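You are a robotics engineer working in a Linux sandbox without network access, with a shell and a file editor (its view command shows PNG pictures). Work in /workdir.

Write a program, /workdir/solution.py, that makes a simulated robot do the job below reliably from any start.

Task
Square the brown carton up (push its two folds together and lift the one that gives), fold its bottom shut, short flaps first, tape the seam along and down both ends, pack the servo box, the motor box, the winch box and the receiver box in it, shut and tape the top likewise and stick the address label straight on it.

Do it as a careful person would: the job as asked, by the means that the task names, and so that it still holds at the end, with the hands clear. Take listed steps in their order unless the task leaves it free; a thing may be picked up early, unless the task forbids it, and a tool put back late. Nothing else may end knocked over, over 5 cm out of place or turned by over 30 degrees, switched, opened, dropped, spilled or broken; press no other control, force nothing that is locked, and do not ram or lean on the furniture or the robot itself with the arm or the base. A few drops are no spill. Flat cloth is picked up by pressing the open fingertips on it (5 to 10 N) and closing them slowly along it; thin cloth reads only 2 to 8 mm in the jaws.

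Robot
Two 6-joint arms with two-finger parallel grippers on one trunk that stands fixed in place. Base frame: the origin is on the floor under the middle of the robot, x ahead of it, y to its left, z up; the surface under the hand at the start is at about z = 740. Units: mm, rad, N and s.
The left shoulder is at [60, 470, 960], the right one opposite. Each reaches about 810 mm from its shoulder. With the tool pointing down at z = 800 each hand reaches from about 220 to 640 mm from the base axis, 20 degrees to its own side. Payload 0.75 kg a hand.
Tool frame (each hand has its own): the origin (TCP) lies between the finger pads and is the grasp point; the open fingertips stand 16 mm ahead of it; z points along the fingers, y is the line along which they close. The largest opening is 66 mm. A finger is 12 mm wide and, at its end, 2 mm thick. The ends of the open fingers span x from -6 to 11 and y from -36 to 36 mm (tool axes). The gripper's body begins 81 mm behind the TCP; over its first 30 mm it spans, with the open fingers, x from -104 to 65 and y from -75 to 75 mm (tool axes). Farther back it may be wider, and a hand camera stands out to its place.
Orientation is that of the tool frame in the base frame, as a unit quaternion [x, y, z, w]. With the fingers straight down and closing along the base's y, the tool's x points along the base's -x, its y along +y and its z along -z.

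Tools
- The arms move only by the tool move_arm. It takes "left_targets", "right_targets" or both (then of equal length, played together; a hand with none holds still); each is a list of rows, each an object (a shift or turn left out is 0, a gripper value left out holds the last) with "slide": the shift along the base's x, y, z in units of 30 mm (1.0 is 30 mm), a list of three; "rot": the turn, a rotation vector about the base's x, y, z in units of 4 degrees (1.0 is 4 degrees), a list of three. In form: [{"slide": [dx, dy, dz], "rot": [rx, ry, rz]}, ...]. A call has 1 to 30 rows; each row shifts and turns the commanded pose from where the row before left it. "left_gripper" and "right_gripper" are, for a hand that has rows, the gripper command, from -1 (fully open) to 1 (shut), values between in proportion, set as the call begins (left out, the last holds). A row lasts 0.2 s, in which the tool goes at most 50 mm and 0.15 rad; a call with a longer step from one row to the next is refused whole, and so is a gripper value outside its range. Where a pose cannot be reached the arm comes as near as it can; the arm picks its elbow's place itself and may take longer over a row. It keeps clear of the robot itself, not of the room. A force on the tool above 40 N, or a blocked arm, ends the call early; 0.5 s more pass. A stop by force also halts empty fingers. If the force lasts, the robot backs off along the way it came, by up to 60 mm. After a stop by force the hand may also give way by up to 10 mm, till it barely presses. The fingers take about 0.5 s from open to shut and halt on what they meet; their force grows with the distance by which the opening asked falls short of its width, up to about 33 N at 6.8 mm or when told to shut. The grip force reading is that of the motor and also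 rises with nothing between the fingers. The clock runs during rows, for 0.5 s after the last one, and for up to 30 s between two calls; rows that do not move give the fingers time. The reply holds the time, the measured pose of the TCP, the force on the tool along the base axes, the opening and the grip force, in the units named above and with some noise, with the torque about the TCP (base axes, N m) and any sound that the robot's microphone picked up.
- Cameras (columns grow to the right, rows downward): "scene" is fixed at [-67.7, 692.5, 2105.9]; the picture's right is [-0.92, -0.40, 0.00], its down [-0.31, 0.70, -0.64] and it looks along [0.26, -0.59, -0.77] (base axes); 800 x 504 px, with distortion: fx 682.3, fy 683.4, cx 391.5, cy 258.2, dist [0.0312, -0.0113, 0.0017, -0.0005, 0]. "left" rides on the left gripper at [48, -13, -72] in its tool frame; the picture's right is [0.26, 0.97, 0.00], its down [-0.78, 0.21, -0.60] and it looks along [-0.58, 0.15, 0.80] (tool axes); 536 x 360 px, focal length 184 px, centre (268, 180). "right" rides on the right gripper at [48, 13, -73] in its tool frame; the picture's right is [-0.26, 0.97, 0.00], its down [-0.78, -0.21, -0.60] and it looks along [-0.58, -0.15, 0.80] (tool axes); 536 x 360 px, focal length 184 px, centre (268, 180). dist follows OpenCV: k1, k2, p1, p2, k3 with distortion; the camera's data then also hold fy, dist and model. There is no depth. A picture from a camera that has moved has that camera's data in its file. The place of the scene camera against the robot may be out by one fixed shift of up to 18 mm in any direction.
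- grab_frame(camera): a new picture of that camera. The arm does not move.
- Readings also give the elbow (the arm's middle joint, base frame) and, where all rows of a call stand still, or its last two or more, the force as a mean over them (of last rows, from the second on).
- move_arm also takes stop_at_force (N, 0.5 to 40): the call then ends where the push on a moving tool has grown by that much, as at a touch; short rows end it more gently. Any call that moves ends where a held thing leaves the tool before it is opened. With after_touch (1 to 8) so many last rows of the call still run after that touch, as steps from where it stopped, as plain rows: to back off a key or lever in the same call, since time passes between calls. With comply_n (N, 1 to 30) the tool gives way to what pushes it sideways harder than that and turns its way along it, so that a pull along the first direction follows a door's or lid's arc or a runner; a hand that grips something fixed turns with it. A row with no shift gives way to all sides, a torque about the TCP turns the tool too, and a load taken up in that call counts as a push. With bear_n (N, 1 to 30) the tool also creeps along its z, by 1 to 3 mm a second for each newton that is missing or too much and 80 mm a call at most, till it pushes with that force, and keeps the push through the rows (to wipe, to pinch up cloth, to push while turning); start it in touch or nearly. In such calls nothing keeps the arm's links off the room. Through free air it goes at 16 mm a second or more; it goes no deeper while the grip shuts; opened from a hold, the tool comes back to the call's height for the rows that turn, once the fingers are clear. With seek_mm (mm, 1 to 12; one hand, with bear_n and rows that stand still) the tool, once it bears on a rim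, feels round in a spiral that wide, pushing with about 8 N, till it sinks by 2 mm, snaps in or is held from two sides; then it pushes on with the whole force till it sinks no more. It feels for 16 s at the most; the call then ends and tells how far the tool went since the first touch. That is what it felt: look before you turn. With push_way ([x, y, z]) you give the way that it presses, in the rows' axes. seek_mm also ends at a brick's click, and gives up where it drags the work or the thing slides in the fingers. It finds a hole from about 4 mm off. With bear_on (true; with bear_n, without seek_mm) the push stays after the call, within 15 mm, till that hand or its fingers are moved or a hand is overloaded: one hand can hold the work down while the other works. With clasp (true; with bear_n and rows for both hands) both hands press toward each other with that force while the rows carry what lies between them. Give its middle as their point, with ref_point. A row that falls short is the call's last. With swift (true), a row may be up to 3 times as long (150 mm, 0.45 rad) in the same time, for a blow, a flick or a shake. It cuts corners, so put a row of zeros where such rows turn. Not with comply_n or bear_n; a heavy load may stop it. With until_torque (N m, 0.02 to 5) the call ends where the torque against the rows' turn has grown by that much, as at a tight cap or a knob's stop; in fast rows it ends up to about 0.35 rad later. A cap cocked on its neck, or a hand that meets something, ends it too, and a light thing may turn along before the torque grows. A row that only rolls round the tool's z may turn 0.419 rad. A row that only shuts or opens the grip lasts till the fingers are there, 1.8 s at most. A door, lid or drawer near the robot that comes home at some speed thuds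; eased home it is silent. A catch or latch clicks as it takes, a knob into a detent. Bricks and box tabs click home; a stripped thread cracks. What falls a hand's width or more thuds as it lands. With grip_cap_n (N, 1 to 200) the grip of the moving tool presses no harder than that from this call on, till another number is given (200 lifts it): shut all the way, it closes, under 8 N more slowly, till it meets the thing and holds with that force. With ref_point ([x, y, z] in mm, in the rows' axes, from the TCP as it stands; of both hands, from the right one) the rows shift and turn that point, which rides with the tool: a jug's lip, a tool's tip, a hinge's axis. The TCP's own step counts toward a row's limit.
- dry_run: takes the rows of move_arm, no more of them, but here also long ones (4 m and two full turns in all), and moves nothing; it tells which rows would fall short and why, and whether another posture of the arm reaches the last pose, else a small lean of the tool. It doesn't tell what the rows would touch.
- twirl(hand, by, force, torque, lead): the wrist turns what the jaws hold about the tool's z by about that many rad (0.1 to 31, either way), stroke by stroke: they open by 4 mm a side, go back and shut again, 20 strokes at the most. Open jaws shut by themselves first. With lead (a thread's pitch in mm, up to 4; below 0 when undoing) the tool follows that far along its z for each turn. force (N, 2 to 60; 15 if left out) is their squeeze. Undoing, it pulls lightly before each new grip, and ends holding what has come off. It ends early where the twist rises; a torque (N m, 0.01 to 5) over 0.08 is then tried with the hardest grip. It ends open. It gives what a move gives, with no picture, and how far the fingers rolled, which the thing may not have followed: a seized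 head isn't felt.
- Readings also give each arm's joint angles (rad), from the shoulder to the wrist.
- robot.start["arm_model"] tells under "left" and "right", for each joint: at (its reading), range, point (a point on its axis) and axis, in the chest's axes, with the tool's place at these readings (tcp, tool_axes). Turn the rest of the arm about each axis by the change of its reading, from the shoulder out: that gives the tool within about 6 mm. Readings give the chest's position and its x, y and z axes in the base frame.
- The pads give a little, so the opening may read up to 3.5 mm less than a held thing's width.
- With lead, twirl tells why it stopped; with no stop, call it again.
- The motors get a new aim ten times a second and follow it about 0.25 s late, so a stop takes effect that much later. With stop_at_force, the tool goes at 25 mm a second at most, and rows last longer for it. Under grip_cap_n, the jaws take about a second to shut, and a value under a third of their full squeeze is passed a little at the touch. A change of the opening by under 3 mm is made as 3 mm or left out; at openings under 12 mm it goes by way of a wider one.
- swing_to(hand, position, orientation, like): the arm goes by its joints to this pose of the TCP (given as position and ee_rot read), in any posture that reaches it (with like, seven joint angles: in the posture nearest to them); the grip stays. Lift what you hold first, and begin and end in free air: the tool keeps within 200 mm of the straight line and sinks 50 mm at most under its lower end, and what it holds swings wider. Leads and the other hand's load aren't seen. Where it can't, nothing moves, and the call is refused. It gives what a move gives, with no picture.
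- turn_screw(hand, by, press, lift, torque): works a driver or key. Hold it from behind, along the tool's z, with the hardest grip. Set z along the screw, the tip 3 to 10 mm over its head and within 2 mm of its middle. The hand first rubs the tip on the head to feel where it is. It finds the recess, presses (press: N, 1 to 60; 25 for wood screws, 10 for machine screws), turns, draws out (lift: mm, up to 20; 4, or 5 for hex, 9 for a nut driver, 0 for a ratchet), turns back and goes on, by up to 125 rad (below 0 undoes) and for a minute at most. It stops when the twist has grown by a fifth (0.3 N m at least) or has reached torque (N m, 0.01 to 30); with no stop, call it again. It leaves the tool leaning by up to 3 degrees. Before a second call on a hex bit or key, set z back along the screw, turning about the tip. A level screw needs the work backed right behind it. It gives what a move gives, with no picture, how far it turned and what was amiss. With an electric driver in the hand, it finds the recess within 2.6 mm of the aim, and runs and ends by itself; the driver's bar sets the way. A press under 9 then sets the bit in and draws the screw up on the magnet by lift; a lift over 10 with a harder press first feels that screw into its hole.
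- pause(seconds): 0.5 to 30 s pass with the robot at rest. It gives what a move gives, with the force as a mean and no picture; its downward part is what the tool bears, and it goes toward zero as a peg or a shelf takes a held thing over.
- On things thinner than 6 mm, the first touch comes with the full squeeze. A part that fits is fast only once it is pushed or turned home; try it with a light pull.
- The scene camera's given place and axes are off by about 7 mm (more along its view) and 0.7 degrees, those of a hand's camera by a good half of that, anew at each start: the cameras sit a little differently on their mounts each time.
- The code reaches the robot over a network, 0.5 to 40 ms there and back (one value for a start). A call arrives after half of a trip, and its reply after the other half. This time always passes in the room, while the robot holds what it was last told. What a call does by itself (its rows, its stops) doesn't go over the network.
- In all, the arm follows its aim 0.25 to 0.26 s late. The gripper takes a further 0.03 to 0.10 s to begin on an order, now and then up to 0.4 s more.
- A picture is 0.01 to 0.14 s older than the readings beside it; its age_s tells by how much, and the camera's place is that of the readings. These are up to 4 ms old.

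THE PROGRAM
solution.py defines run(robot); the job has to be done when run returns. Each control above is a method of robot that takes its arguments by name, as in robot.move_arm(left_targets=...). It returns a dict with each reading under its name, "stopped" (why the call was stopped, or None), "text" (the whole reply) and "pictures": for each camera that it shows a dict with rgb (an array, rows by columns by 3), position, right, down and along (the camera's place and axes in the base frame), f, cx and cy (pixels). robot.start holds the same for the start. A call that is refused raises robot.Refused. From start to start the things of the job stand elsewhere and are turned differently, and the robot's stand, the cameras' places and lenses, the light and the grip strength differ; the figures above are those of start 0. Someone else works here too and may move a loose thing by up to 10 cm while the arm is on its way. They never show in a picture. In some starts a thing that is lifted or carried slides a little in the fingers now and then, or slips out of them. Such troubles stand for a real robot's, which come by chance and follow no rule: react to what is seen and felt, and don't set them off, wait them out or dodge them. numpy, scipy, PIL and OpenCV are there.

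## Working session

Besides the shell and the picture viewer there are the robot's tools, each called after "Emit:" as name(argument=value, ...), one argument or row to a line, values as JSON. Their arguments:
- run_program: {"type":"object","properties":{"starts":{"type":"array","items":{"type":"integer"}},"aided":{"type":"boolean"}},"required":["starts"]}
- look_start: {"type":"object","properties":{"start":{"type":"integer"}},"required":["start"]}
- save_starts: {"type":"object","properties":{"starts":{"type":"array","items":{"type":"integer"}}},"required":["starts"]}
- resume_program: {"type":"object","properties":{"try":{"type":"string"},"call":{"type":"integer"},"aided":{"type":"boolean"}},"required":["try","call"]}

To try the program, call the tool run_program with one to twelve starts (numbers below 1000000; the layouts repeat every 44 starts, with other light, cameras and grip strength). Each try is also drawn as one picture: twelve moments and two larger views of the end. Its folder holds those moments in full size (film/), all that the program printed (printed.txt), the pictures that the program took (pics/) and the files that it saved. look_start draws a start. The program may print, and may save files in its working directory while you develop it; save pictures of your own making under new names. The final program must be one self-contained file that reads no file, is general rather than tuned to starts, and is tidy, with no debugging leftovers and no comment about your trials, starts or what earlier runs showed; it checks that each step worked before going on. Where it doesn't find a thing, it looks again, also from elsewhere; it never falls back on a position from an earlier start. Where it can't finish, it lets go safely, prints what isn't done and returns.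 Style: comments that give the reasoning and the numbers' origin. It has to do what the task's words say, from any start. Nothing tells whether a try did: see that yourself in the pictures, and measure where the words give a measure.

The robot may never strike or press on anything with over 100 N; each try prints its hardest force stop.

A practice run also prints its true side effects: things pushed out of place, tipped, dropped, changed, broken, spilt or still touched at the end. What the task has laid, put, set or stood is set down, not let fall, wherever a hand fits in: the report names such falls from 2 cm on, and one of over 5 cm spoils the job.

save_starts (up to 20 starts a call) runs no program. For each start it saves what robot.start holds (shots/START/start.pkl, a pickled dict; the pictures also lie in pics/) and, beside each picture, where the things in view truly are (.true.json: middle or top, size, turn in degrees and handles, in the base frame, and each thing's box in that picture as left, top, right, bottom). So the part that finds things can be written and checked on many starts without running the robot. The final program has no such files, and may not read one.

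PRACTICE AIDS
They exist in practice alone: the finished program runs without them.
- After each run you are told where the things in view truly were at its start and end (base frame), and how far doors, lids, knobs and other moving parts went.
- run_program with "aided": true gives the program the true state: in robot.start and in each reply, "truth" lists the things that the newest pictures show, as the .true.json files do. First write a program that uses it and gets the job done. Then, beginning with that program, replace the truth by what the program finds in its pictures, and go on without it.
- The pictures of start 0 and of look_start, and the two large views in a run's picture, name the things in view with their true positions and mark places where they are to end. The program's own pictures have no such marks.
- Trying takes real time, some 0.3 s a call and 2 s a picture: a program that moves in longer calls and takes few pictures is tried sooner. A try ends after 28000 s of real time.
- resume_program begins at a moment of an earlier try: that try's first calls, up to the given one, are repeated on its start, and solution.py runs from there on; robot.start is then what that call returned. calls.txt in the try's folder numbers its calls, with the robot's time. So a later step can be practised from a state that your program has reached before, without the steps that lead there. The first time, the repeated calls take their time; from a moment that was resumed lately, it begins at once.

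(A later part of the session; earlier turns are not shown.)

```bash
cd /workdir; cat src/p7_know.py; cat src/lib.py src/dv.py; cat dev.sh build.sh
```

```text
# ---------------------------------------------------------------- keeping track of the things

class Moved(Trouble):
    """A thing is not where the step was planned for."""


GUN_BLOCKS = ([((-154, -30, -29), (-15, -4, 18), Pose()), ((60, -63, -29), (154, -10, 29), Pose())]
              + [((-53, -22, -29), (53, 22, 25), Pose((40, 7.5, 0), rz(k * np.pi / 4))) for k in range(4)])


class Job:
    """The robot and what is known about the things."""

    def __init__(self, robot):
        self.body = Body(robot)
        self.left, self.right = self.body.arms
        self.eyes = self.carton = None
        self.last_seen = None      # the carton as the pictures last showed it
        self.places = {}           # name: pose, of what lies about
        self.packed = {}           # name: pose in the carton's frame
        self.held = {}             # name: arm and pose in its tool frame
        self.unsure = []           # what the survey has not shown clearly
        self.home = {}             # name: pose at the start
        self.origin = {}           # name: pose to put it back to
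        self.taped = set()         # the carton's ends whose flaps are held down by tape
        self.sealed = set()        # those on which the strip has been seen to be whole
        self.unchecked = False     # whether tape has been run since it was last looked at
        self.leeway = 3            # by how many mm the hand's balls, which are on the large side, may overlap a thing

    # ---- what is where

    def pose(self, name):
        if name == 'carton':
            return Pose(self.carton.middle, self.carton.pose.R)
        if name in self.held:
            return self.held[name][0].pose @ self.held[name][1]
        return self.carton.pose @ self.packed[name] if name in self.packed else self.places[name]

    def block(self, name):
        return Block(self.pose(name), SIZES[name])

    def set_walls(self):
        """The leaflet leans back from behind the feeder, and a wall stands beyond the gun."""
        x, y, _ = self.places['feeder'].p
        self.leaflet = span(Pose((x + 95, y, TABLE), ry(25 * RAD)), (0, -540, 0), (300, -70, 320))
        self.wall = span(Pose((0, y - 870, TABLE)), (-400, -300, -300), (1200, 0, 1200))

    def room(self, without=()):
        """Everything that lies about, but for the carton."""
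        feeder = self.places['feeder']
        blocks = [span(feeder, (-36, -61, -75), (88, 61, 2)), span(feeder, (-58, -39, -2), (0, 39, 2)), self.leaflet, self.wall]
        if 'tape gun' in self.places:
            blocks += [span(self.places['tape gun'] @ part, low, high) for low, high, part in GUN_BLOCKS]
        return blocks + [self.block(name) for name in self.places if name in SIZES and name not in without]

    def everything(self):
        return self.room() + self.carton.blocks() if self.carton else UNSEEN_ROOM

    def things(self, without=None):
        found = [Thing(SHAPES[name], self.pose(name)) for name in (*self.places, *self.packed, *self.held) if name != without]
        return found + [CartonThing(self.carton)] * (without != 'carton')

    # ---- looking

    def begin(self):
        self.eyes = Eyes(self.body)
        things, matches = calibrate(self.eyes, survey(self.body, self.eyes))
        for arm in self.body.arms:
            arm.goal = arm.correct(self.eyes.joints[arm.hand].x).pose
        self.carton = self.last_seen = things.pop('carton').carton
        self.places = {name: thing.pose for name, thing in things.items()}
        self.set_walls()
        self.unsure = [name for name in things if matches[name].score < 0.6]

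    def see(self, camera):
        return self.eyes.view(*self.eyes.shoot(camera))

    def glance(self, name):
        """Views from the scene camera, and from those hands that have the thing before their cameras."""
        names, middle = ['scene'], self.pose(name).p
        for arm in self.body.arms:
            local = (arm.pose @ nominal_mount(arm.hand)).local(middle)
            if local[2] + (130 if name == 'carton' else 50) > 0.7 * np.linalg.norm(local[:2]):
                names.append(arm.hand)
        return [self.see(camera) for camera in names]

    def look(self, arm, point, bearings, tilts=(15, 35), distances=(300, 360), gaze=19):
        """Takes an empty hand to where its camera sees a point along one of these directions; gives that view.

        The point then lies `gaze` degrees from the tool's axis; from 27 on the fingers are in the way.
        """
        mount, options = nominal_mount(arm.hand), []
        upright = ry(gaze * RAD)
        for R, distance in product(leans(bearings, tilts, (0, 90, 180, 270)), distances):
            options.append([placed(mount.p, R @ upright, point - R[:, 2] * distance)] * 2)
        plan = self.plan(arm, options, self.everything(), [], enough=30)
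        if plan.room < 15:
            raise Trouble('the %s hand has no room to look from there' % arm.hand)
        travel(self.body, arm, plan.posture, self.everything(), step=45)
        self.body.hands({arm: OPEN})
        return self.see(arm.hand)

    def guess(self, name, spread, state=None):
        """A thing as it is thought to be, or in another state, free to move as far as it can."""
        if name in self.held:
            arm, pose = self.held[name]
            return HeldThing(SHAPES[name], arm.pose, state or pose, spread)
        if name != 'carton':
            return Thing(SHAPES[name], state or self.pose(name), spread * ON_TABLE)
        carton = state or self.carton
        flaps = {flap: 7 if flap in carton.loose_flaps else 1.5
                 for flap in CartonThing.FLAPS if carton.shear > 20 * RAD and flap[1] not in self.taped}
        return CartonThing(carton, spread * ON_TABLE, 1 if self.taped else 6, flaps)

    def accept(self, name, thing):
        if name == 'carton':
            self.carton = self.last_seen = thing.carton
        elif name in self.held:
            arm, before = self.held[name]
            self.held[name] = arm, arm.pose.inv() @ thing.pose
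            arm.load[:, :3] = self.held[name][1](before.local(arm.load[:, :3]))
        elif name in self.packed:
            self.packed[name] = self.carton.pose.inv() @ thing.pose
        else:
            self.places[name] = thing.pose

    def track(self, name, views, spread=8, thorough=False):
        """Fits a thing near where it is thought to be, and takes that in unless the views speak against it."""
        others = self.things(name)
        match, thing = likeliest(views, others, [self.guess(name, spread)])

        def consider(states):
            nonlocal match, thing
            rival = likeliest(views, others, [self.guess(name, spread, state) for state in states], (5, 2, 1.2), 1)
            if rival[0].support > match.support + 20:
                match, thing = rival

        # Edges draw the fit only from near by, so a thing's other shapes and swivels are tried one by one.
        if name in self.held and match.part < 0.85:
            consider([Pose(R=ry(a * RAD)) @ self.held[name][1] for a in (-45, -30, -15, 15, 30, 45)])
        if name == 'carton' and match.part < 0.88 and not self.taped:
            consider([thing.carton.sheared(shear) for shear in thing.carton.shear + vec(-20, -10, -5, 5, 10) * RAD if shear > 0])
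        for flap in thing.carton.upper_flaps[::-1] if name == 'carton' and thorough and self.carton.up else ():
            if flap in thing.carton.loose_flaps and flap[1] not in self.taped:
                consider([thing.carton.folded({flap: a * RAD}) for a in (-25, 0, 25, 55, 90) if abs(a - thing.carton.fold(flap)) > 18])
        if match.part > 0.6:
            self.accept(name, thing)
        return match

    def states(self, name):
        """The ways in which a thing may have come to rest."""
        if name == 'carton':
            cartons = [self.carton] + [self.last_seen] * (self.last_seen is not self.carton)
            if not self.taped:
                cartons += [c.sheared(shear * RAD) for c in cartons for shear in ((42, 54, 66, 78, 90) if c.up else (3, 14, 28, 42, 56, 70))]
            return [self.guess(name, 15, c) for c in cartons]
        pose = self.pose(name)
        if name not in GOODS:
            return [self.guess(name, 15)]
        levels = [TABLE, TABLE + SIZES['board'][2]]
        return [self.guess(name, 15)] + [self.guess(name, 15, Pose((*pose.p[:2], z + np.abs(R[2]) @ SIZES[name] / 2), R))
                                         for R in (np.eye(3), ry(np.pi / 2), rx(np.pi / 2)) for z in levels]

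    def hunt(self, name, views, far):
        """Searches the views for a thing in each of its states, up to `far` from where it was."""
        others, views = self.things(name), [view.frozen() for view in views]
        step, turns = (9, range(-75, 91, 15)) if name in GOODS else (12, range(-40, 41, 10) if far < 200 else range(-180, 180, 12))
        candidates = (thing for state in self.states(name)
                      for thing in search(views, others, state, patch(far, far, step), np.array(turns) * RAD)[:3])
        match, thing = likeliest(views, others, candidates, enough=0.85 if name == 'carton' else 0.7)
        if match.part > 0.6 and match.shown > 20:
            self.accept(name, thing)
        return match

    def find(self, name, arms=None, spread=8):
        """Makes sure of where a thing is; if need be, those of the arms that are free go and look from other sides."""
        views = self.glance(name)
        free = [arm for arm in arms or (self.right, self.left) if arm.load is None and not arm.bearing]
        sides = [(arm, -arm.side * bearing) for bearing in (60, 0, 120) for arm in free]
        while True:
            match = self.track(name, views, spread, True)
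            # It is sought as far as someone may have moved it; in the last looks, as far as it may have fallen.
            far = 130 if len(sides) > 1 else 240
            if name not in self.held and match.part < 0.75 and self.hunt(name, views, far).support > match.support:
                match = self.track(name, views, spread, True)
            if match.sure or not sides:
                break
            arm, bearing = sides.pop(0)
            try:
                views.append(self.look(arm, self.pose(name).p, (bearing - 30, bearing, bearing + 30)))
            except Trouble:
                pass
        if match.score < 0.5:
            raise Trouble('the %s is not to be seen' % name)
        self.review(views, name)

    def review(self, views, seen):
        """Others work here too: searches for whatever else ought to show in these views and does not."""
        names, things = list(self.places), self.things()
        for name, match in zip(names, fit([view.frozen() for view in views], things, things[:len(names)], [2])):
            if name != seen and match.shown > 40 and match.part < 0.25:
                self.hunt(name, views, 130)

    def confirm(self, name, *plans):
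        """Looks once more from the beginning of the plans, and gives their paths, shifted with the thing."""
        before, match = self.pose(name), self.track(name, self.glance(name), 5)
        if match.refuted:
            self.find(name, [plan.arm for plan in plans])
            raise Moved
        if max(np.divide(before.gap(self.pose(name)), (8, 6 * RAD))) > 1:
            raise Moved
        return [[self.pose(name) @ before.inv() @ pose for pose in plan.path] for plan in plans]

    # ---- moving among them

    def plan(self, arm, options, keep=None, work=None, **more):
        """The best of these paths; see `choose`. The carton is the work unless told otherwise."""
        return choose(self.body, arm, options, self.room() if keep is None else keep,
                      self.carton.blocks() if work is None else work, **more)

    def enter(self, plan):
        """Takes the arm to the beginning of a planned path."""
        if plan.room < -self.leeway:
            raise Trouble('the %s hand has no room for its next step' % plan.arm.hand)
        travel(self.body, plan.arm, plan.posture, self.everything(), margin=15, within=2)
        return plan

    def reach(self, arm, *options, **more):
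        return self.enter(self.plan(arm, *options, **more))

    def bear(self, arm, force):
        """Leaves the hand pressing down."""
        arm.bearing = True
        self.body.play({arm: [arm.goal] * 12}, press=[arm], bear_n=force, push_way=[0, 0, -1], bear_on=True)

    def lift_off(self, arm, aside=0):
        """Bearing down leaves the soft arm's aim up to 6 cm low, so the hand has to be seen to rise before it goes on."""
        arm.bearing = False
        self.body.go(arm, arm.pose.shifted(Z * 35 + aside), step=12, within=6)

    def touch(self, arm):
        """Lets the fingertips down till they rest, and gives the hand's pose there."""
        self.body.push(arm, [arm.goal] * 8, bear_n=4, push_way=[0, 0, -1])
        arm.goal, arm.lag = arm.pose, np.zeros(6)      # the next move then begins without a jerk
        return arm.pose

    def take(self, name, arm, balls, pose):
        """Notes that a thing is in the jaws, at a pose in the tool frame; `balls` lie round it in its own frame."""
        self.places.pop(name, None)
        self.held[name], arm.load = (arm, pose), arm.holding(balls, pose).load

    def leave(self, name, pose=None):
        self.places[name] = pose or self.pose(name)
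        self.forget(name)

    def forget(self, name):
        self.held.pop(name)[0].load = None

    def park(self, arm):
        travel(self.body, arm, PARKED[arm.hand], self.everything(), step=45)


def patient(step):
    """Begins a step anew when its thing turns out to have moved while the arm was on its way."""
    def again(*args):
        for _ in range(4):
            try:
                return step(*args)
            except Moved:
                pass
        raise Trouble('the work does not stay where it is seen')
    return again
# development loader and harness: all parts in one namespace
import glob as _g, os as _o, pickle, time, sys, re as _re, copy as _copy, traceback
SRC=_o.environ.get('SRC','/workdir/src')
for _f in sorted(_g.glob(SRC+'/p[0-9]*.py')):
    exec(compile(open(_f).read(), _f, 'exec'), globals())
np.set_printoptions(precision=1, suppress=True, linewidth=170)
def I(v): return str(np.round(v).astype(int).tolist()).replace(' ','')
def load(f): return pickle.load(open(f,'rb'))
def loads(f):
    with open(f,'rb') as h:
        while True:
            try: yield pickle.load(h)
            except EOFError: return
_print=print
TR={}; FRESH={}; LOG=[None]
def log(*a):
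    if LOG[0]: print(*a,file=LOG[0],flush=True)
    else: print(*a,flush=True)
class Spy:
    """counts calls, keeps the truth, logs odd lines"""
    def __init__(s,robot,n=0): s.r=robot; s.n=n; s.start=robot.start; s.Refused=robot.Refused; s.t=0; s.see(robot.start)
    def see(s,r):
        new={t['name']:t for t in r.get('truth',[])}; FRESH.update(new); TR.update(new); s.t=r.get('time_s',s.t)
    def __getattr__(s,k):
        def f(**a):
            s.n+=1; s.args=a
            if k!='grab_frame' and s.looked: FRESH.clear()
            s.looked=k=='grab_frame'; r=getattr(s.r,k)(**a); s.see(r)
            if k!='grab_frame':
                for l in r.get('text','').split('\n'):
                    if l.startswith('stopped'): l=l[:95]+' L%s R%s'%(I(r['left_wrist_force']),I(r['right_wrist_force']))
                    if l.strip() and not l.startswith(('left','right','chest','time_s','stops so far')): log(f'   >>{s.n}',l[:200])
            else:
                for p in r['pictures'].values(): p['call']=s.n
            return r
        return f
    looked=False
TNAME={'board':'goods board','feeder':'address label','label':'address label','loose label':'address label','tape gun':'red tape gun'}
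def tfit(T):
    W={n.split()[2]:t for n,t in T.items() if n.endswith('wall')}
    th=[t['now'] if w!='back' else 180-t['now'] for w,t in W.items()]
    if not th: return None
    th=th[0]*RAD
    folds={(w,e):TR.get(f'brown carton {w} {e} flap',{'now':0})['now']*RAD for w in WALLS for e in ('top','bottom')}
    pl=Carton(Pose(),th,folds).plates(); A=[];B=[]
    for n,t in T.items():
        k=n.split()[2:]
        if n=='brown carton': key='front'
        elif n.endswith('wall'): key=k[0]
        elif n.endswith('flap'): key=(k[0],k[1])
        else: continue
        p,l,h=pl[key]; A.append(p([h/2,0,0])); B.append(t['centre'])
    A=np.array(A);B=np.array(B,float)
    if th<10*RAD and 'brown carton' in TR: return Carton(tpose(TR['brown carton'],740),th,folds)
    if len(A)<4: return None
    R=Rot.align_vectors(B-B.mean(0),A-A.mean(0))[0].as_matrix()
    return Carton(Pose(B.mean(0)-R@A.mean(0),R),th,folds)
def tpose(t,z=None):
    c=np.array(t['centre'],float)
    if z is not None: c[2]=z
    return Pose(c,rz((t['yaw']+90*('gun' not in t['name']))*RAD))
def cs(c): return f"{(c.up or 'l')[0]}{I(c.middle)} y{c.yaw/RAD:.0f} W{c.shear/RAD:.0f} "+' '.join(f'{k[0][0]}{k[1][0]}{v/RAD:.0f}' for k,v in c.folds.items() if abs(v)>4*RAD and not(c.up and k[1]!=c.up and v>1.3))
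def state(job,name):
    if name=='carton':
        c=job.carton; t=tfit(FRESH); s=cs(c)
        if t:
            s+=f' | err{I(c.middle-t.middle-job.gauge)} y{-c.swing_to(t.yaw)/RAD:.0f} W{(c.shear-t.shear)/RAD:.0f} '+' '.join(f'{k[0][0]}{k[1][0]}={v/RAD:.0f}' for k,v in t.folds.items() if abs(v-c.folds.get(k,0))>7*RAD and f'brown carton {k[0]} {k[1]} flap' in FRESH)
            if t.up!=c.up or max(np.abs(t.pose.R[2]))<.998: s+=' TILT'+str(t.pose.R[2].round(2))
        return s
    p=job.pose(name); s=f'{I(p.p)} y{p.yaw/RAD:.0f}'; t=FRESH.get(TNAME.get(name,name))
    if name in job.held: h=job.held[name][1]; s+=f' held{I(h.p)}'+(I(turn_of(h.R@gun_grip(0).R)/RAD) if 'gun' in name else '')
    if t: s+=f" | err{I(p.p-t['centre']-job.gauge)} y{((p.yaw-tpose(t).yaw)/RAD+90)%180-90:.0f}"
    return s
def unlean(R):
    z=R[:,2]; az=np.arctan2(z[1],z[0])/RAD; t=np.arccos(np.clip(-z[2],-1,1))/RAD; M=lean(az,t,0).T@R
    return round(az),round(t),round(np.arctan2(M[1,0],M[0,0])/RAD)
def frozen(job):
    b=job.body; r,rep=b.robot,b.reply; b.robot=b.reply=None; d=pickle.dumps(job); b.robot,b.reply=r,rep; return d
REC=[None]; PEEK=set(); PEEK_CAMS=['scene']; PEEK_ROWS=[30]
def record(*a):
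    if REC[0]: pickle.dump(a,REC[0]); REC[0].flush()
def wrap(owner,name,make):
    if owner: setattr(owner,name,make(getattr(owner,name)))
    else: globals()[name]=make(globals()[name])
Job.gauge=np.zeros(3)
def instrument():
    def view(f):
        def g(eyes,name,pic,arms):
            v=f(eyes,name,pic,arms); v.call=pic.get('call'); v.name=name
            record('shot',v.call,name,dict(pic,rgb=cv2.imencode('.png',pic['rgb'])[1]),arms,dict(FRESH)); return v
        return g
    wrap(Eyes,'view',view)
    def seeing(tag):
        def make(f):
            def g(job,name,views,*a):
                record(tag,job.body.robot.n,name,[v.call for v in views],a,frozen(job),dict(FRESH)); t=time.process_time(); m=f(job,name,views,*a)
                log(f"  {job.body.robot.n} {tag} {name.split()[-1 if 'gun' in name else 0]} {''.join(v.name[0] for v in views)} {m.shown:.0f}/{m.part*100:.0f}%/{m.doubt:.1f}{'' if m.sure else '!'}",state(job,name),*[f'{time.process_time()-t:.0f}s']*(tag=='hunt')); return m
            return g
        return make
    wrap(Job,'track',seeing('track')); wrap(Job,'hunt',seeing('hunt'))
    def enter(f):
        def g(job,p):
            if p.room<6 or min(map(p.arm.slack,p.path))<15: log('    ',p.arm.hand,'room',round(p.room),unlean(p.path[0].R),'slack',round(min(map(p.arm.slack,p.path))),'q5',round(p.posture[4],1))
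            return f(job,p)
        return g
    wrap(Job,'enter',enter)
    def take(f):
        def g(b,reply):
            pre=[(a.q.copy(),a.lag.copy()) for a in b.arms] if hasattr(b.left,'q') else None; f(b,reply); r=b.robot
            if pre and hasattr(r,'args'):
                record('call',r.n,r.args,{k:v for k,v in reply.items() if k not in('pictures','truth')},{a.hand:(*p,a.q.copy(),a.goal,a.pose,a.follow(a.goal,a.joints)-a.offset) for a,p in zip(b.arms,pre)},[(x.name,x.lineno) for x in traceback.extract_stack() if 'p8_' in x.filename])
                if PEEK and any(x.name in PEEK for x in traceback.extract_stack()) and not any(x.name in('travel','look') for x in traceback.extract_stack()):
                    n=r.n; FRESH.clear()
                    for c in PEEK_CAMS: b.job.eyes.view(*b.job.eyes.shoot(c))
                    t=tfit(FRESH)
                    if t: log(f'     peek {n}',cs(t),'TILT'+str(t.pose.R[2].round(2)) if max(np.abs(t.pose.R[2]))<.999 else '')
        return g
    wrap(Body,'take',take)
    def step(n):
        def make(f):
            def g(job,*a):
                r=job.body.robot; log(f'{r.n} t{r.t:.0f} {n}',*[x if isinstance(x,(str,int)) else I(x) if isinstance(x,np.ndarray) else '' for x in a]); record('ck',r.n,n,frozen(job),dict(TR))
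                globals()['ROWS']=PEEK_ROWS[0] if n in PEEK else 30
                try: return f(job,*a)
                except Trouble as e:
                    if not hasattr(e,'told'): e.told=1; log(f'  !!{r.n} {n}:',repr(e),'line',[x.lineno for x in traceback.extract_tb(e.__traceback__) if 'p8_' in x.filename])
                    raise
            return g
        return make
    for n in 'crack_carton open_carton tip_up square_up draw_square crease_short shift_carton fold_shorts fold_first_long fold_second_long hold_seam take_gun run_tape put_gun_back put_box_back check_tape slide_shut lay_down pack_box take_label stick_label press_on return_gun'.split(): wrap(None,n,step(n))
def rundir(run): return (_g.glob(f'/workdir/runs/{run}')+_g.glob(f'/workdir/runs/{run.replace("/","_start")}')+_g.glob(f'/workdir/runs/{run}_*'))[0]
class Rec:
    '''a run's records, for work offline'''
    def __init__(s,run):
        s.all=list(loads(rundir(run)+'/rec.pkl')); s.shots={r[1]:r for r in s.all if r[0]=='shot'}; s.seen=[r for r in s.all if r[0] in('track','hunt')]
    def shot(s,n):
        _,_,name,pic,arms,_=s.shots[n]; return name,dict(pic,rgb=cv2.imdecode(pic['rgb'],1)),arms
    def at(s,n,k=0):
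        '''job, name, views of the k-th track/hunt record at call n'''
        r=[r for r in s.seen if r[1]==n][k]; job=pickle.loads(r[5]); FRESH.clear(); FRESH.update(r[6])
        for m,x in s.shots.items():
            if m<=n: TR.update(x[5])
        return job,r[2],s.views(job,r[3])
    def views(s,job,calls):
        vs=[job.eyes.view(*s.shot(c)) for c in calls]
        for v,c in zip(vs,calls): v.call=c; v.name=s.shots[c][2]
        return vs
def restore(robot,run,n):
    ck=[r for r in loads(rundir(run)+'/rec.pkl') if r[0]=='ck' and r[1]==n][0]
    job=pickle.loads(ck[3]); TR.update(ck[4]); job.body.robot=Spy(robot,n); return job
class Abort(Exception): pass
LIMIT=[5]; FAILS=Counter()
def drive(robot,first=0,last=99,resume=None,before=None):
    globals()['print']=lambda *a,**k:_print(*a,**{'file':LOG[0],**k})
    LOG[0]=open('log.txt','w'); REC[0]=open('rec.pkl','wb'); instrument(); t0=time.time()
    def fh(f):
        def g(job):
            FAILS['all']+=1
            if FAILS['all']>=LIMIT[0]: raise Abort('too many troubles')
            f(job)
        return g
    wrap(None,'free_hands',fh)
    try:
        job=restore(robot,*resume) if resume else Job(Spy(robot))
        job.body.job=job
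        for a in job.body.arms: a.bearing=getattr(a,'bearing',False)
        if before: before(job)
        for k,(what,nxt) in list(enumerate(STAGES))[first:last]:
            record('ck',job.body.robot.n,what,frozen(job),dict(TR)); log(f'== {job.body.robot.n} stage {k} {what}'); pursue(job,nxt)
            if k==0:
                t=TR.get('brown carton')
                if t: job.gauge=(job.carton.pose.p-t['centre'])*(1,1,0)
                log('gauge',I(job.gauge),*[n.split()[0][:2]+state(job,n).replace(' ','') for n in job.places])
        LIMIT[0]=99; free_hands(job); job.body.hands({arm: OPEN for arm in job.body.arms}); end='DONE'
    except Exception as e:
        end='FAILED '+repr(e)[:80]; log(traceback.format_exc(limit=-4) if not isinstance(e,(Trouble,Abort)) else '')
    log(end,f'{(time.time()-t0)/60:.0f} min cpu {time.process_time():.0f}'); _print(end)
exec(compile(open('/workdir/src/dv.py').read(),'dv','exec'),globals())
# drawing helpers for development
def draw(view,things,sought=None,scale=2,width=1.5,crop=None,tag=''):
    rgb=view.image@np.linalg.inv(CHANNELS).T; im=np.clip(rgb*120,0,255)[:,:,::-1].astype('u1').copy()
    im[view.clear==0]=im[view.clear==0]*0.8+vec(40,0,20)
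    im=cv2.resize(im,None,fx=scale,fy=scale,interpolation=cv2.INTER_CUBIC)
    e=Edges(view,things,sought or things,5); miss,trust=e.match(np.zeros(len(e.at)),width)
    for a,t,pl in zip(e.at,trust,e.plain):
        c=((255,255,0) if pl else (0,255,0)) if t>.25 else ((255,0,255) if pl else (0,0,255))
        cv2.circle(im,tuple((((a+.5)*scale-.5)*16).astype(int)),14,c,-1,cv2.LINE_AA,4)
    if crop:
        m=(np.median(e.at,0) if len(e.at) else view.centre)*scale; H,W=im.shape[:2]
        x=int(np.clip(m[0]-crop[0]/2,0,max(0,W-crop[0]))); y=int(np.clip(m[1]-crop[1]/2,0,max(0,H-crop[1]))); im=im[y:y+crop[1],x:x+crop[0]].copy()
    cv2.putText(im,str(tag),(4,14),0,.5,(0,255,255)); return im
def sheet(ims,cols,out='v/a.png'):
    H=max(m.shape[0] for m in ims);W=max(m.shape[1] for m in ims); O=np.zeros(((len(ims)+cols-1)//cols*H,cols*W,3),'u1')
    for i,m in enumerate(ims): O[i//cols*H:i//cols*H+m.shape[0],i%cols*W:i%cols*W+m.shape[1]]=m
    cv2.imwrite(out if out.startswith('/') else '/workdir/'+out,O)
def restore_at(robot,run,n):
    """the job as of the last track before call n, with the arms as they stand now"""
    rs=list(loads(rundir(run)+'/rec.pkl')); r=[r for r in rs if r[0] in('track','ck') and r[1]<=n][-1]; job=pickle.loads(r[5] if r[0]=='track' else r[3])
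    for x in rs:
        if x[0]=='shot' and x[1]<=n: TR.update(x[5])
    job.body.robot=None; job.body.take(robot.start); job.body.robot=Spy(robot,n); job.body.job=job
    for a in job.body.arms: a.lag=np.zeros(6); a.goal=a.pose
    LOG[0]=open('log.txt','w'); REC[0]=open('rec.pkl','wb'); instrument(); return job
def true_roller(job,cams=('scene','left')):
    FRESH.clear()
    for c in cams: job.see(c)
    t=FRESH.get('red tape gun'); c=tfit(FRESH); G=job.carton.rim.inv()@job.pose('tape gun')
    s=f'believed {I(G(ROLLER))} {np.arctan2(-G.R[2,0],G.R[0,0])/RAD:.0f}'
    if t:
        K=c.rim if c else job.carton.rim.shifted(-job.gauge); m,h=K.local(t['centre']),K.local(t['handles'][0]); d=m-h; a=np.arctan2(-d[2],d[0])+np.arctan2(17.6,94)
        x=vec(np.cos(a),0,-np.sin(a)); y=vec(np.sin(a),0,np.cos(a)); s+=f' true {I(m+141.5*x-50.5*y)} {a/RAD:.0f} side {d[1]:.0f} tilt {t["tilt"]}'+(f' carton {I(job.carton.rim.local(K.p+job.gauge))} {-job.carton.swing_to(c.yaw)/RAD:.0f}' if c else '')
    log(job.body.robot.n,s)
#!/bin/bash
cat > /workdir/solution.py <<F
import sys; sys.path.insert(0,'/workdir/src')
from lib import *
def run(robot):
    LIMIT[0]=${1:-5}; drive(robot)
F
#!/bin/bash
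# concatenates the parts into one self-contained file
cd /workdir; out=${1:-solution.py}
cat src/head.txt src/p[0-9]*.py > $out
python -c "import ast,sys; ast.parse(open('$out').read())" && wc -l $out
```

```bash
cd /workdir; cat t15.py; ls runs | tr '\n' ' ' | tail -c 900; echo; python t15.py 096 097 098 099 100 2>&1 | tail -60
```

```text
# crack attempts
import sys; sys.path.insert(0,'src'); from lib import *
for run in sys.argv[1:]:
    R=Rec(run); cks=[r for r in R.all if r[0]=='ck']
    for a,b in zip(cks,cks[1:]+[(0,9999)]):
        if a[2]!='crack_carton': continue
        tr=[r for r in R.seen if a[1]<r[1]<=b[1] and r[2]=='carton']
        if len(tr)<2: continue
        FRESH.clear(); FRESH.update(tr[0][6]); TR.update(tr[0][6]); c0=tfit(FRESH); FRESH.clear(); FRESH.update(tr[-1][6]); TR.update(tr[-1][6]); c1=tfit(FRESH); C=pickle.loads(tr[0][5]).carton.pose
        s=f'{run} {a[1]} {I(C.p[:2])} W{c0.shear/RAD:.1f}>{c1.shear/RAD:.1f}'
        cs_=[r for r in R.all if r[0]=='call' and a[1]<r[1]<=b[1] and r[5] and r[5][-1][0]=='crack_carton' and 'right_targets' in r[2] and len(r[2]['right_targets'])>3]
        for k,r in enumerate(cs_[:3]):
            H=r[4]; L,Rr=(C.local(H[h][4](TIP)) for h in('left','right'))
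            if k==0: s+=f" L{unlean(C.R.T@H['left'][4].R)}{I(L)} R{unlean(C.R.T@H['right'][4].R)}{I(Rr)}".replace(', ',',')
            else: s+=f" | {I(L)} {I(Rr)} F{I(C.R.T@r[3]['left_wrist_force'])[1:-1]}/{I(C.R.T@r[3]['right_wrist_force'])[1:-1]}"+(' STOP'+r[3]['stopped'][7:17] if r[3]['stopped'] else '')
        print(s)
art16 053_start1 054_start1 055_start1 056_start1 057_start1 058_start1 059_start1 060_start1 061_start1 062_start1 063_start1 064_start1 065_start1 066_start1 067_start1 068_start1 069_start1 070_start1 071_start1 072_start1 073_start1 074_start1 075_start1 076_start1 077_start1 078_start1 079_start1 080_start1 081_start1 082_start1 083_start1 084_start1 085_start1 086_start1 087_start1 088_start1 089_start0 089_start10 089_start11 089_start18 089_start19 089_start2 089_start3 089_start4 089_start6 089_start7 089_start8 089_start9 090_start0 090_start1 090_start5 090_start9 091_start0 091_start1 091_start5 091_start9 092_start1 093_start0 093_start17 093_start5 093_start9 094_start5 095_start0 095_start17 095_start2 095_start9 096_start0 096_start11 096_start17 096_start9 097_start0 097_start11 097_start14 097_start3 098_start14 099_start14 100_start0 100_start14 100_start17 100_start9 
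096 43 [449,-145] W2.0>2.0 L(-73,20,-148)[-31,124,3] R(-37,3,-38)[-23,-301,4] | [-25,122,2] [-26,-294,35] F-4,19,19/-2,-25,-5 | [-23,124,3] [-19,-278,113] F1,-1,0/5,2,3 STOP in row 20
096 60 [455,-149] W2.0>10.5 L(-60,26,-150)[-32,127,-1] R(-78,2,-79)[-34,-303,-3] | [-28,123,-1] [-31,-294,30] F-5,20,18/-2,-26,-3 | [-27,123,-1] [-26,-230,130] F-4,17,15/-8,-20,15
097 39 [420,-88] W2.0>9.5 L(-60,18,0)[-33,130,2] R(-5,17,-6)[-30,-302,2] | [-34,132,2] [-31,-285,30] F-3,11,9/1,-16,-4 | [-34,132,2] [-25,-225,129] F-2,11,8/-6,-14,8
100 42 [447,-143] W2.0>11.4 L(-74,12,-149)[-33,135,-1] R(-52,2,-51)[-25,-303,4] | [-34,131,-1] [-35,-283,41] F-11,26,14/-1,-11,-6 | [-34,131,-1] [-33,-224,132] F-9,23,14/-3,-10,1
```

```bash
cd /workdir; cat src/p3_room.py; cat src/p4_plan.py
```

```text
# ---------------------------------------------------------------- what is in the way

class Block:
    """A box: pose of its middle and its half sizes."""

    def __init__(self, pose, size):
        self.pose, self.half = pose, np.asarray(size, float) / 2


def span(pose, low, high):
    """The block between two corners given in `pose`."""
    low, high = np.asarray(low, float), np.asarray(high, float)
    return Block(pose @ Pose((low + high) / 2), np.abs(high - low))


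class Blocks:
    """Many blocks, asked at once."""

    def __init__(self, blocks):
        self.R = np.array([b.pose.R for b in blocks])
        self.p = np.array([b.pose.p @ b.pose.R for b in blocks])[:, None]
        self.half = np.array([b.half for b in blocks])[:, None]

    def clearance(self, balls):
        d = np.abs(balls[:, :3] @ self.R - self.p) - self.half
        return (np.sqrt((np.maximum(d, 0) ** 2).sum(-1)) + np.minimum(d.max(-1), 0) - balls[:, 3]).min()


def apart(a, b):
    return (np.linalg.norm(a[:, None, :3] - b[None, :, :3], axis=2) - a[:, None, 3] - b[None, :, 3]).min()


# ---------------------------------------------------------------- the carton

# Sizes between the creases, measured on the pictures. The carton's frame has its origin in the
# middle of the front wall's outer face; x runs from the bottom to the top, y along the wall to the
# left, z toward the back wall. Lying flat or squared up, its axes are about the robot's.
LONG, WIDE, HIGH, FLAP, CARD = 240.0, 170.0, 101.0, 85.0, 4.0
WALLS = ('front', 'left', 'back', 'right')


class Carton:
    """Its pose, the angle between front and left wall, and how far each flap is folded in."""

    def __init__(self, pose, shear=np.pi / 2, folds=None):
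        self.pose, self.shear, self.folds = pose, shear, dict(folds or {})

    @staticmethod
    def standing(place, yaw, up, shear=np.pi / 2, folds=None):
        """On the table with the end `up` uppermost; at yaw 0 its left wall is on the left."""
        way = 1 if up == 'bottom' else -1
        foot = HIGH / 2 + (FLAP if up == 'bottom' else CARD)
        R = rz(yaw) @ ry(way * np.pi / 2)
        return Carton(placed(Carton(Pose(), shear).middle + X * way * foot, R, vec(*place[:2], TABLE)), shear, folds)

    @property
    def middle(self):
        return self.pose([0, -WIDE / 2 * np.cos(self.shear), WIDE / 2 * np.sin(self.shear) + CARD / 2])

    @property
    def yaw(self):
        return np.arctan2(-self.pose.R[0, 1], self.pose.R[1, 1])

    @property
    def up(self):
        """The end that is uppermost, or None while it lies."""
        return None if abs(self.pose.R[2, 0]) < 0.7 else 'top' if self.pose.R[2, 0] > 0 else 'bottom'

    def swing_to(self, yaw):
        """The least turn to a yaw; the carton looks the same from the front and from behind."""
        return (yaw - self.yaw + np.pi / 2) % np.pi - np.pi / 2

    def near(self, place, yaw, mm, degrees):
        return np.linalg.norm(self.middle[:2] - place) < mm and abs(self.swing_to(yaw)) < degrees * RAD

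    def moved(self, motion):
        return Carton(motion @ self.pose, self.shear, self.folds)

    def sheared(self, shear):
        """Lying, it keeps its lower wall; standing, its middle."""
        other = Carton(self.pose, shear, self.folds)
        return other.moved(Pose(self.middle - other.middle)) if self.up else other

    @property
    def rim(self):
        """The middle of a standing carton's upper rim; x runs along the seam, away from the left arm."""
        along = self.pose.R[:, 1] * np.sign(self.pose.R[:, 1] @ vec(0.6, -0.8, 0))
        return Pose(self.middle + Z * HIGH / 2, frame(Z, x=along))

    def folded(self, folds):
        return Carton(self.pose, self.shear, {**self.folds, **folds})

    def plates(self):
        """Walls and flaps as name: (pose, length, height).

        A plate's y runs along its crease from the pose's origin, x away from it, z into the carton.
        """
        up = vec(0, -np.cos(self.shear), np.sin(self.shear)) * WIDE
        corners = [vec(0, -LONG / 2, CARD / 2), vec(0, LONG / 2, CARD / 2)]
        corners += [corners[1] + up, corners[0] + up]
        plates = {}
        for k, wall in enumerate(WALLS):
            a, b = corners[k], corners[(k + 1) % 4]
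            length, short = (WIDE, True) if k % 2 else (LONG, False)
            along = (b - a) / length
            middle = self.pose @ Pose((a + b) / 2, np.column_stack([X, along, vec(0, -along[2], along[1])]))
            plates[wall] = middle @ Pose((-HIGH / 2, 0, 0)), length, HIGH
            for end, R in (('top', np.eye(3)), ('bottom', rz(np.pi))):
                crease = Pose(R[:, 0] * (HIGH / 2 - CARD * short), R @ ry(-self.folds.get((wall, end), 0.0)))
                plates[wall, end] = middle @ crease, length - 5, FLAP
        return plates

    def plate(self, name):
        return self.plates()[name][0]

    @property
    def upper_flaps(self):
        """In the order of folding: the short ones on the left and right, then the long ones at the rim's +y and -y."""
        inward, R = {wall: self.plate(wall).R[:, 2] for wall in WALLS}, self.rim.R
        return [(max(WALLS, key=lambda wall: inward[wall] @ way), self.up) for way in (R[:, 0], -R[:, 0], -R[:, 1], R[:, 1])]

    @property
    def loose_flaps(self):
        """The upper flaps that no other one lies on."""
        flaps = self.upper_flaps if self.up else []
        return flaps[2:] if any(self.fold(flap) > 28 for flap in flaps[2:]) else flaps

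    def fold(self, flap):
        """In degrees."""
        return self.folds.get(flap, 0) / RAD

    def blocks(self, without=()):
        return [span(pose, (0, -length / 2, -CARD / 2), (height, length / 2, CARD / 2))
                for name, (pose, length, height) in self.plates().items() if name not in without]

# ---------------------------------------------------------------- finding a way

def between(poses, step=25.0):
    """The poses with more of them put in between."""
    out = [poses[0]]
    for a, b in zip(poses, poses[1:]):
        d, angle = a.gap(b)
        n = int(np.ceil(max(1, d / step, angle * 200 / step)))
        out += [a.toward(b, (i + 1) / n) for i in range(n)]
    return out


class Space:
    """How clear an arm's postures are of the things, the table and the other arm."""

    def __init__(self, body, arm, blocks):
        self.arm, self.other = arm, body.other(arm).balls()
        self.blocks = Blocks(list(blocks) + [span(Pose(), (-400, -1200, 600), (1400, 1200, TABLE))]
                             + [span(Pose(), (-400, -700, 600), (175, 700, 820))]
                             + [span(a.shoulder, (-100, -75, -250), (60, 75, -70)) for a in body.arms])

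    def room(self, q):
        balls = self.arm.balls(q)
        return min(self.blocks.clearance(balls), apart(balls, self.other) - 10)

    def free(self, a, b, need):
        """Whether the straight way in the joints keeps the clearance that `need` asks for."""
        n = int(np.abs(b - a) @ REACH / 18) + 2
        steps = (a + t * (b - a) for t in np.random.default_rng(0).permutation(np.linspace(0, 1, n)))
        return all(self.room(q) >= need(q) for q in steps)

    def handy(self, q, like):
        """Whether rows of tool poses can lead through a posture: wrist and elbow bent, and the wrist off the shoulder's axis."""
        out = np.hypot(*self.arm.shoulder.local(self.arm.chain(q)[2])[:2])
        return joint_room(q) > 0.1 and q[4] * np.sign(like[4]) > 0.25 and q[2] > 0.6 and out > 130 and q[1] + q[2] > 0

    def way(self, a, b, margin):
        """Postures from a to b, from two random trees. Near ends that are tight themselves the margin is eased."""
        ends = [(q, self.room(q) - 1.5) for q in (a, b)]

        def need(q):
            return min([margin] + [r + 0.04 * max(0, np.abs(q - e) @ REACH - 60) for e, r in ends])

        if self.free(a, b, need):
            return [a, b]
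        rng = np.random.default_rng(1)
        trees = [[a]], [[b]]
        for k in range(4000):
            mine, theirs = trees[k % 2], trees[1 - k % 2]
            aim = mine[rng.integers(len(mine))][-1]
            if k % 3 == 0 or k < 12:      # most ways out lead up, or back along the fingers
                here = self.arm.forward(aim)
                aim = self.arm.follow(here.shifted(Z * rng.uniform(20, 120) - here.R[:, 2] * rng.uniform(0, 60)), aim)
            else:
                aim = aim + rng.normal(size=6) * rng.choice([25, 60, 130]) / REACH
            near, meet = (min(tree, key=lambda branch: np.abs(branch[-1] - aim) @ REACH) for tree in (mine, theirs))
            if self.handy(aim, a) and self.free(near[-1], aim, need):
                mine.append(near + [aim])
                if self.free(aim, meet[-1], need):
                    path = (mine[-1] + meet[::-1])[::1 if k % 2 else -1]
                    return self.shortened(self.shortened(path, need)[::-1], need)
        raise Trouble('the %s arm finds no free way' % self.arm.hand)

    def shortened(self, path, need):
        path = [a + t * (b - a) for a, b in zip(path, path[1:]) for t in (0, 0.33, 0.67)] + path[-1:]
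        kept = [0]
        while kept[-1] < len(path) - 1:
            i = kept[-1]
            kept.append(next(j for j in range(len(path) - 1, i, -1) if j == i + 1 or self.free(path[i], path[j], need)))
        return [path[i] for i in kept]

    def gate(self, a, b, margin):
        """A posture between a and b with room to swing the wrist through straight."""
        level = a[4] / (a[4] - b[4])
        for lift, stretch in product((0, 0.25, 0.5), (0, 0.4)):
            for t in sorted(np.linspace(0, 1, 7), key=lambda t: abs(t - level)):
                ends = [a + t * (b - a) - vec(0, lift, stretch, 0, 0, 0) for _ in range(2)]
                ends[0][4], ends[1][4] = 0.35 * np.sign(a[4]), 0.35 * np.sign(b[4])
                if self.handy(ends[0], a) and self.arm.forward(ends[0]).p[0] > 180 and self.free(*ends, lambda q: margin + 10):
                    return ends[0]
        raise Trouble('the %s arm has no room to turn its wrist over' % self.arm.hand)


# About how far the hand's parts go, in mm, for a radian of each joint.
REACH = vec(550, 550, 450, 180, 250, 110)


def swing(body, arm, way, step=35.0):
    """Moves the arm through these postures, straight in its joints."""
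    track = []
    for a, b in zip(way, way[1:]):
        poses = [arm.forward(a + t * (b - a)) for t in np.linspace(0, 1, 9)]
        d, angle = np.max([p.gap(n) for p, n in zip(poses, poses[1:])], axis=0) * 8
        n = int(np.ceil(max(1, d / step, angle * 280 / step, np.abs(b - a).max() * 250 / step)))
        track += [a + (b - a) * (i + 1) / n for i in range(n)]
    if body.play({arm: track + track[-1:]}):
        raise Trouble('the %s arm met something on its way' % arm.hand)


def retreat(body, arm, *shifts, step=18.0):
    """Takes the fingertips away by these steps. Where the wrist would come straight or to a stop, it is kept stiff."""
    way = [arm.joints]
    for shift in shifts:
        n = int(np.linalg.norm(shift) / 20) + 1
        for _ in range(n):
            before = way[-1]
            aim = arm.forward(before).shifted(shift / n)
            q = arm.follow(aim, before)
            if (q[4] * np.sign(before[4]) < min(0.3, abs(before[4])) or joint_room(q) < min(0.08, joint_room(before))
                    or arm.slack(aim) < 8):
                q = before.copy()
                for _ in range(5):
                    J = arm.jacobian(q)[:3]
                    q[:3] += np.linalg.solve(J @ J.T + 900 * np.eye(3), J @ (aim(TIP) - arm.forward(q)(TIP)))
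            way.append(q)
    swing(body, arm, way, step + 3)


def travel(body, arm, goal, blocks, margin=22.0, within=None, step=35.0):
    """Takes the arm round the things to a posture, or to a pose in the nearest posture."""
    if isinstance(goal, Pose):
        choice = arm.postures(goal)
        if not choice:
            raise Trouble('the %s arm cannot reach its place' % arm.hand)
        goal = min(choice, key=lambda q: np.abs(q - arm.joints) @ REACH)
    space = Space(body, arm, blocks)
    if arm.joints[4] * goal[4] < 0:
        swing(body, arm, space.way(arm.joints, space.gate(arm.joints, goal, margin), margin), step)
        body.turn_wrist_over(arm)
    swing(body, arm, space.way(arm.joints, goal, margin), step)
    if within:
        end = arm.forward(goal)
        if max(np.multiply(arm.pose.gap(end), (1, 150))) > within:
            body.go(arm, end, within=within)


Plan = namedtuple('Plan', 'arm path posture room')


def choose(body, arm, options, blocks, work=(), beyond=(), enough=15.0, step=30.0):
    """The best of several lists of poses, with the posture to begin it in and its clearance.

    `blocks` must be kept clear of all along; `work` is what the fingers are meant to touch, so only
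    the rest of the hand must keep clear of it, and only in the first two poses. Poses `beyond`
    the path's end need only be within reach.
    """
    space = Space(body, arm, blocks)
    work = Blocks(work) if work else None
    best = None
    for poses in options:
        for q in arm.postures(poses[0]):
            dense = between(poses, step)
            track = arm.traced(q, dense)
            if not track or not arm.traced(track[-1], between([poses[-1], *beyond], step)):
                continue
            # Soft joints track badly at full stretch, next to a stop and with a straight wrist.
            score = -np.abs(q - arm.joints) @ REACH / 700
            score -= max(0, 35 - min(arm.slack(p) for p in poses)) / 4
            score -= max(0, 0.3 - min(joint_room(t) for t in track)) * 25
            score -= max(0, 0.4 - min(abs(t[4]) for t in track)) * 50
            room = enough
            for k, t in enumerate(track):
                if best and score + room < best[0]:
                    break
                balls = arm.balls(t)
                body_balls = balls[balls[:, 3] > 6]
                room = min(room, space.blocks.clearance(body_balls), apart(balls, space.other) - 5)
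                if work and k <= len(between(poses[:2], step)) - 1:
                    room = min(room, work.clearance(balls[balls[:, 3] > 11.5]))
            if not best or score + room > best[0]:
                best = score + room, Plan(arm, poses, q, room)
    if not best:
        raise Trouble('the %s arm has no posture for its next step' % arm.hand)
    return best[1]


def possible(plan, cases):
    """What `plan` gives for those cases that it can deal with."""
    found = []
    for case in cases:
        try:
            found.append(plan(case))
        except Trouble as trouble:
            last = trouble
    if not found:
        raise last
    return found
```

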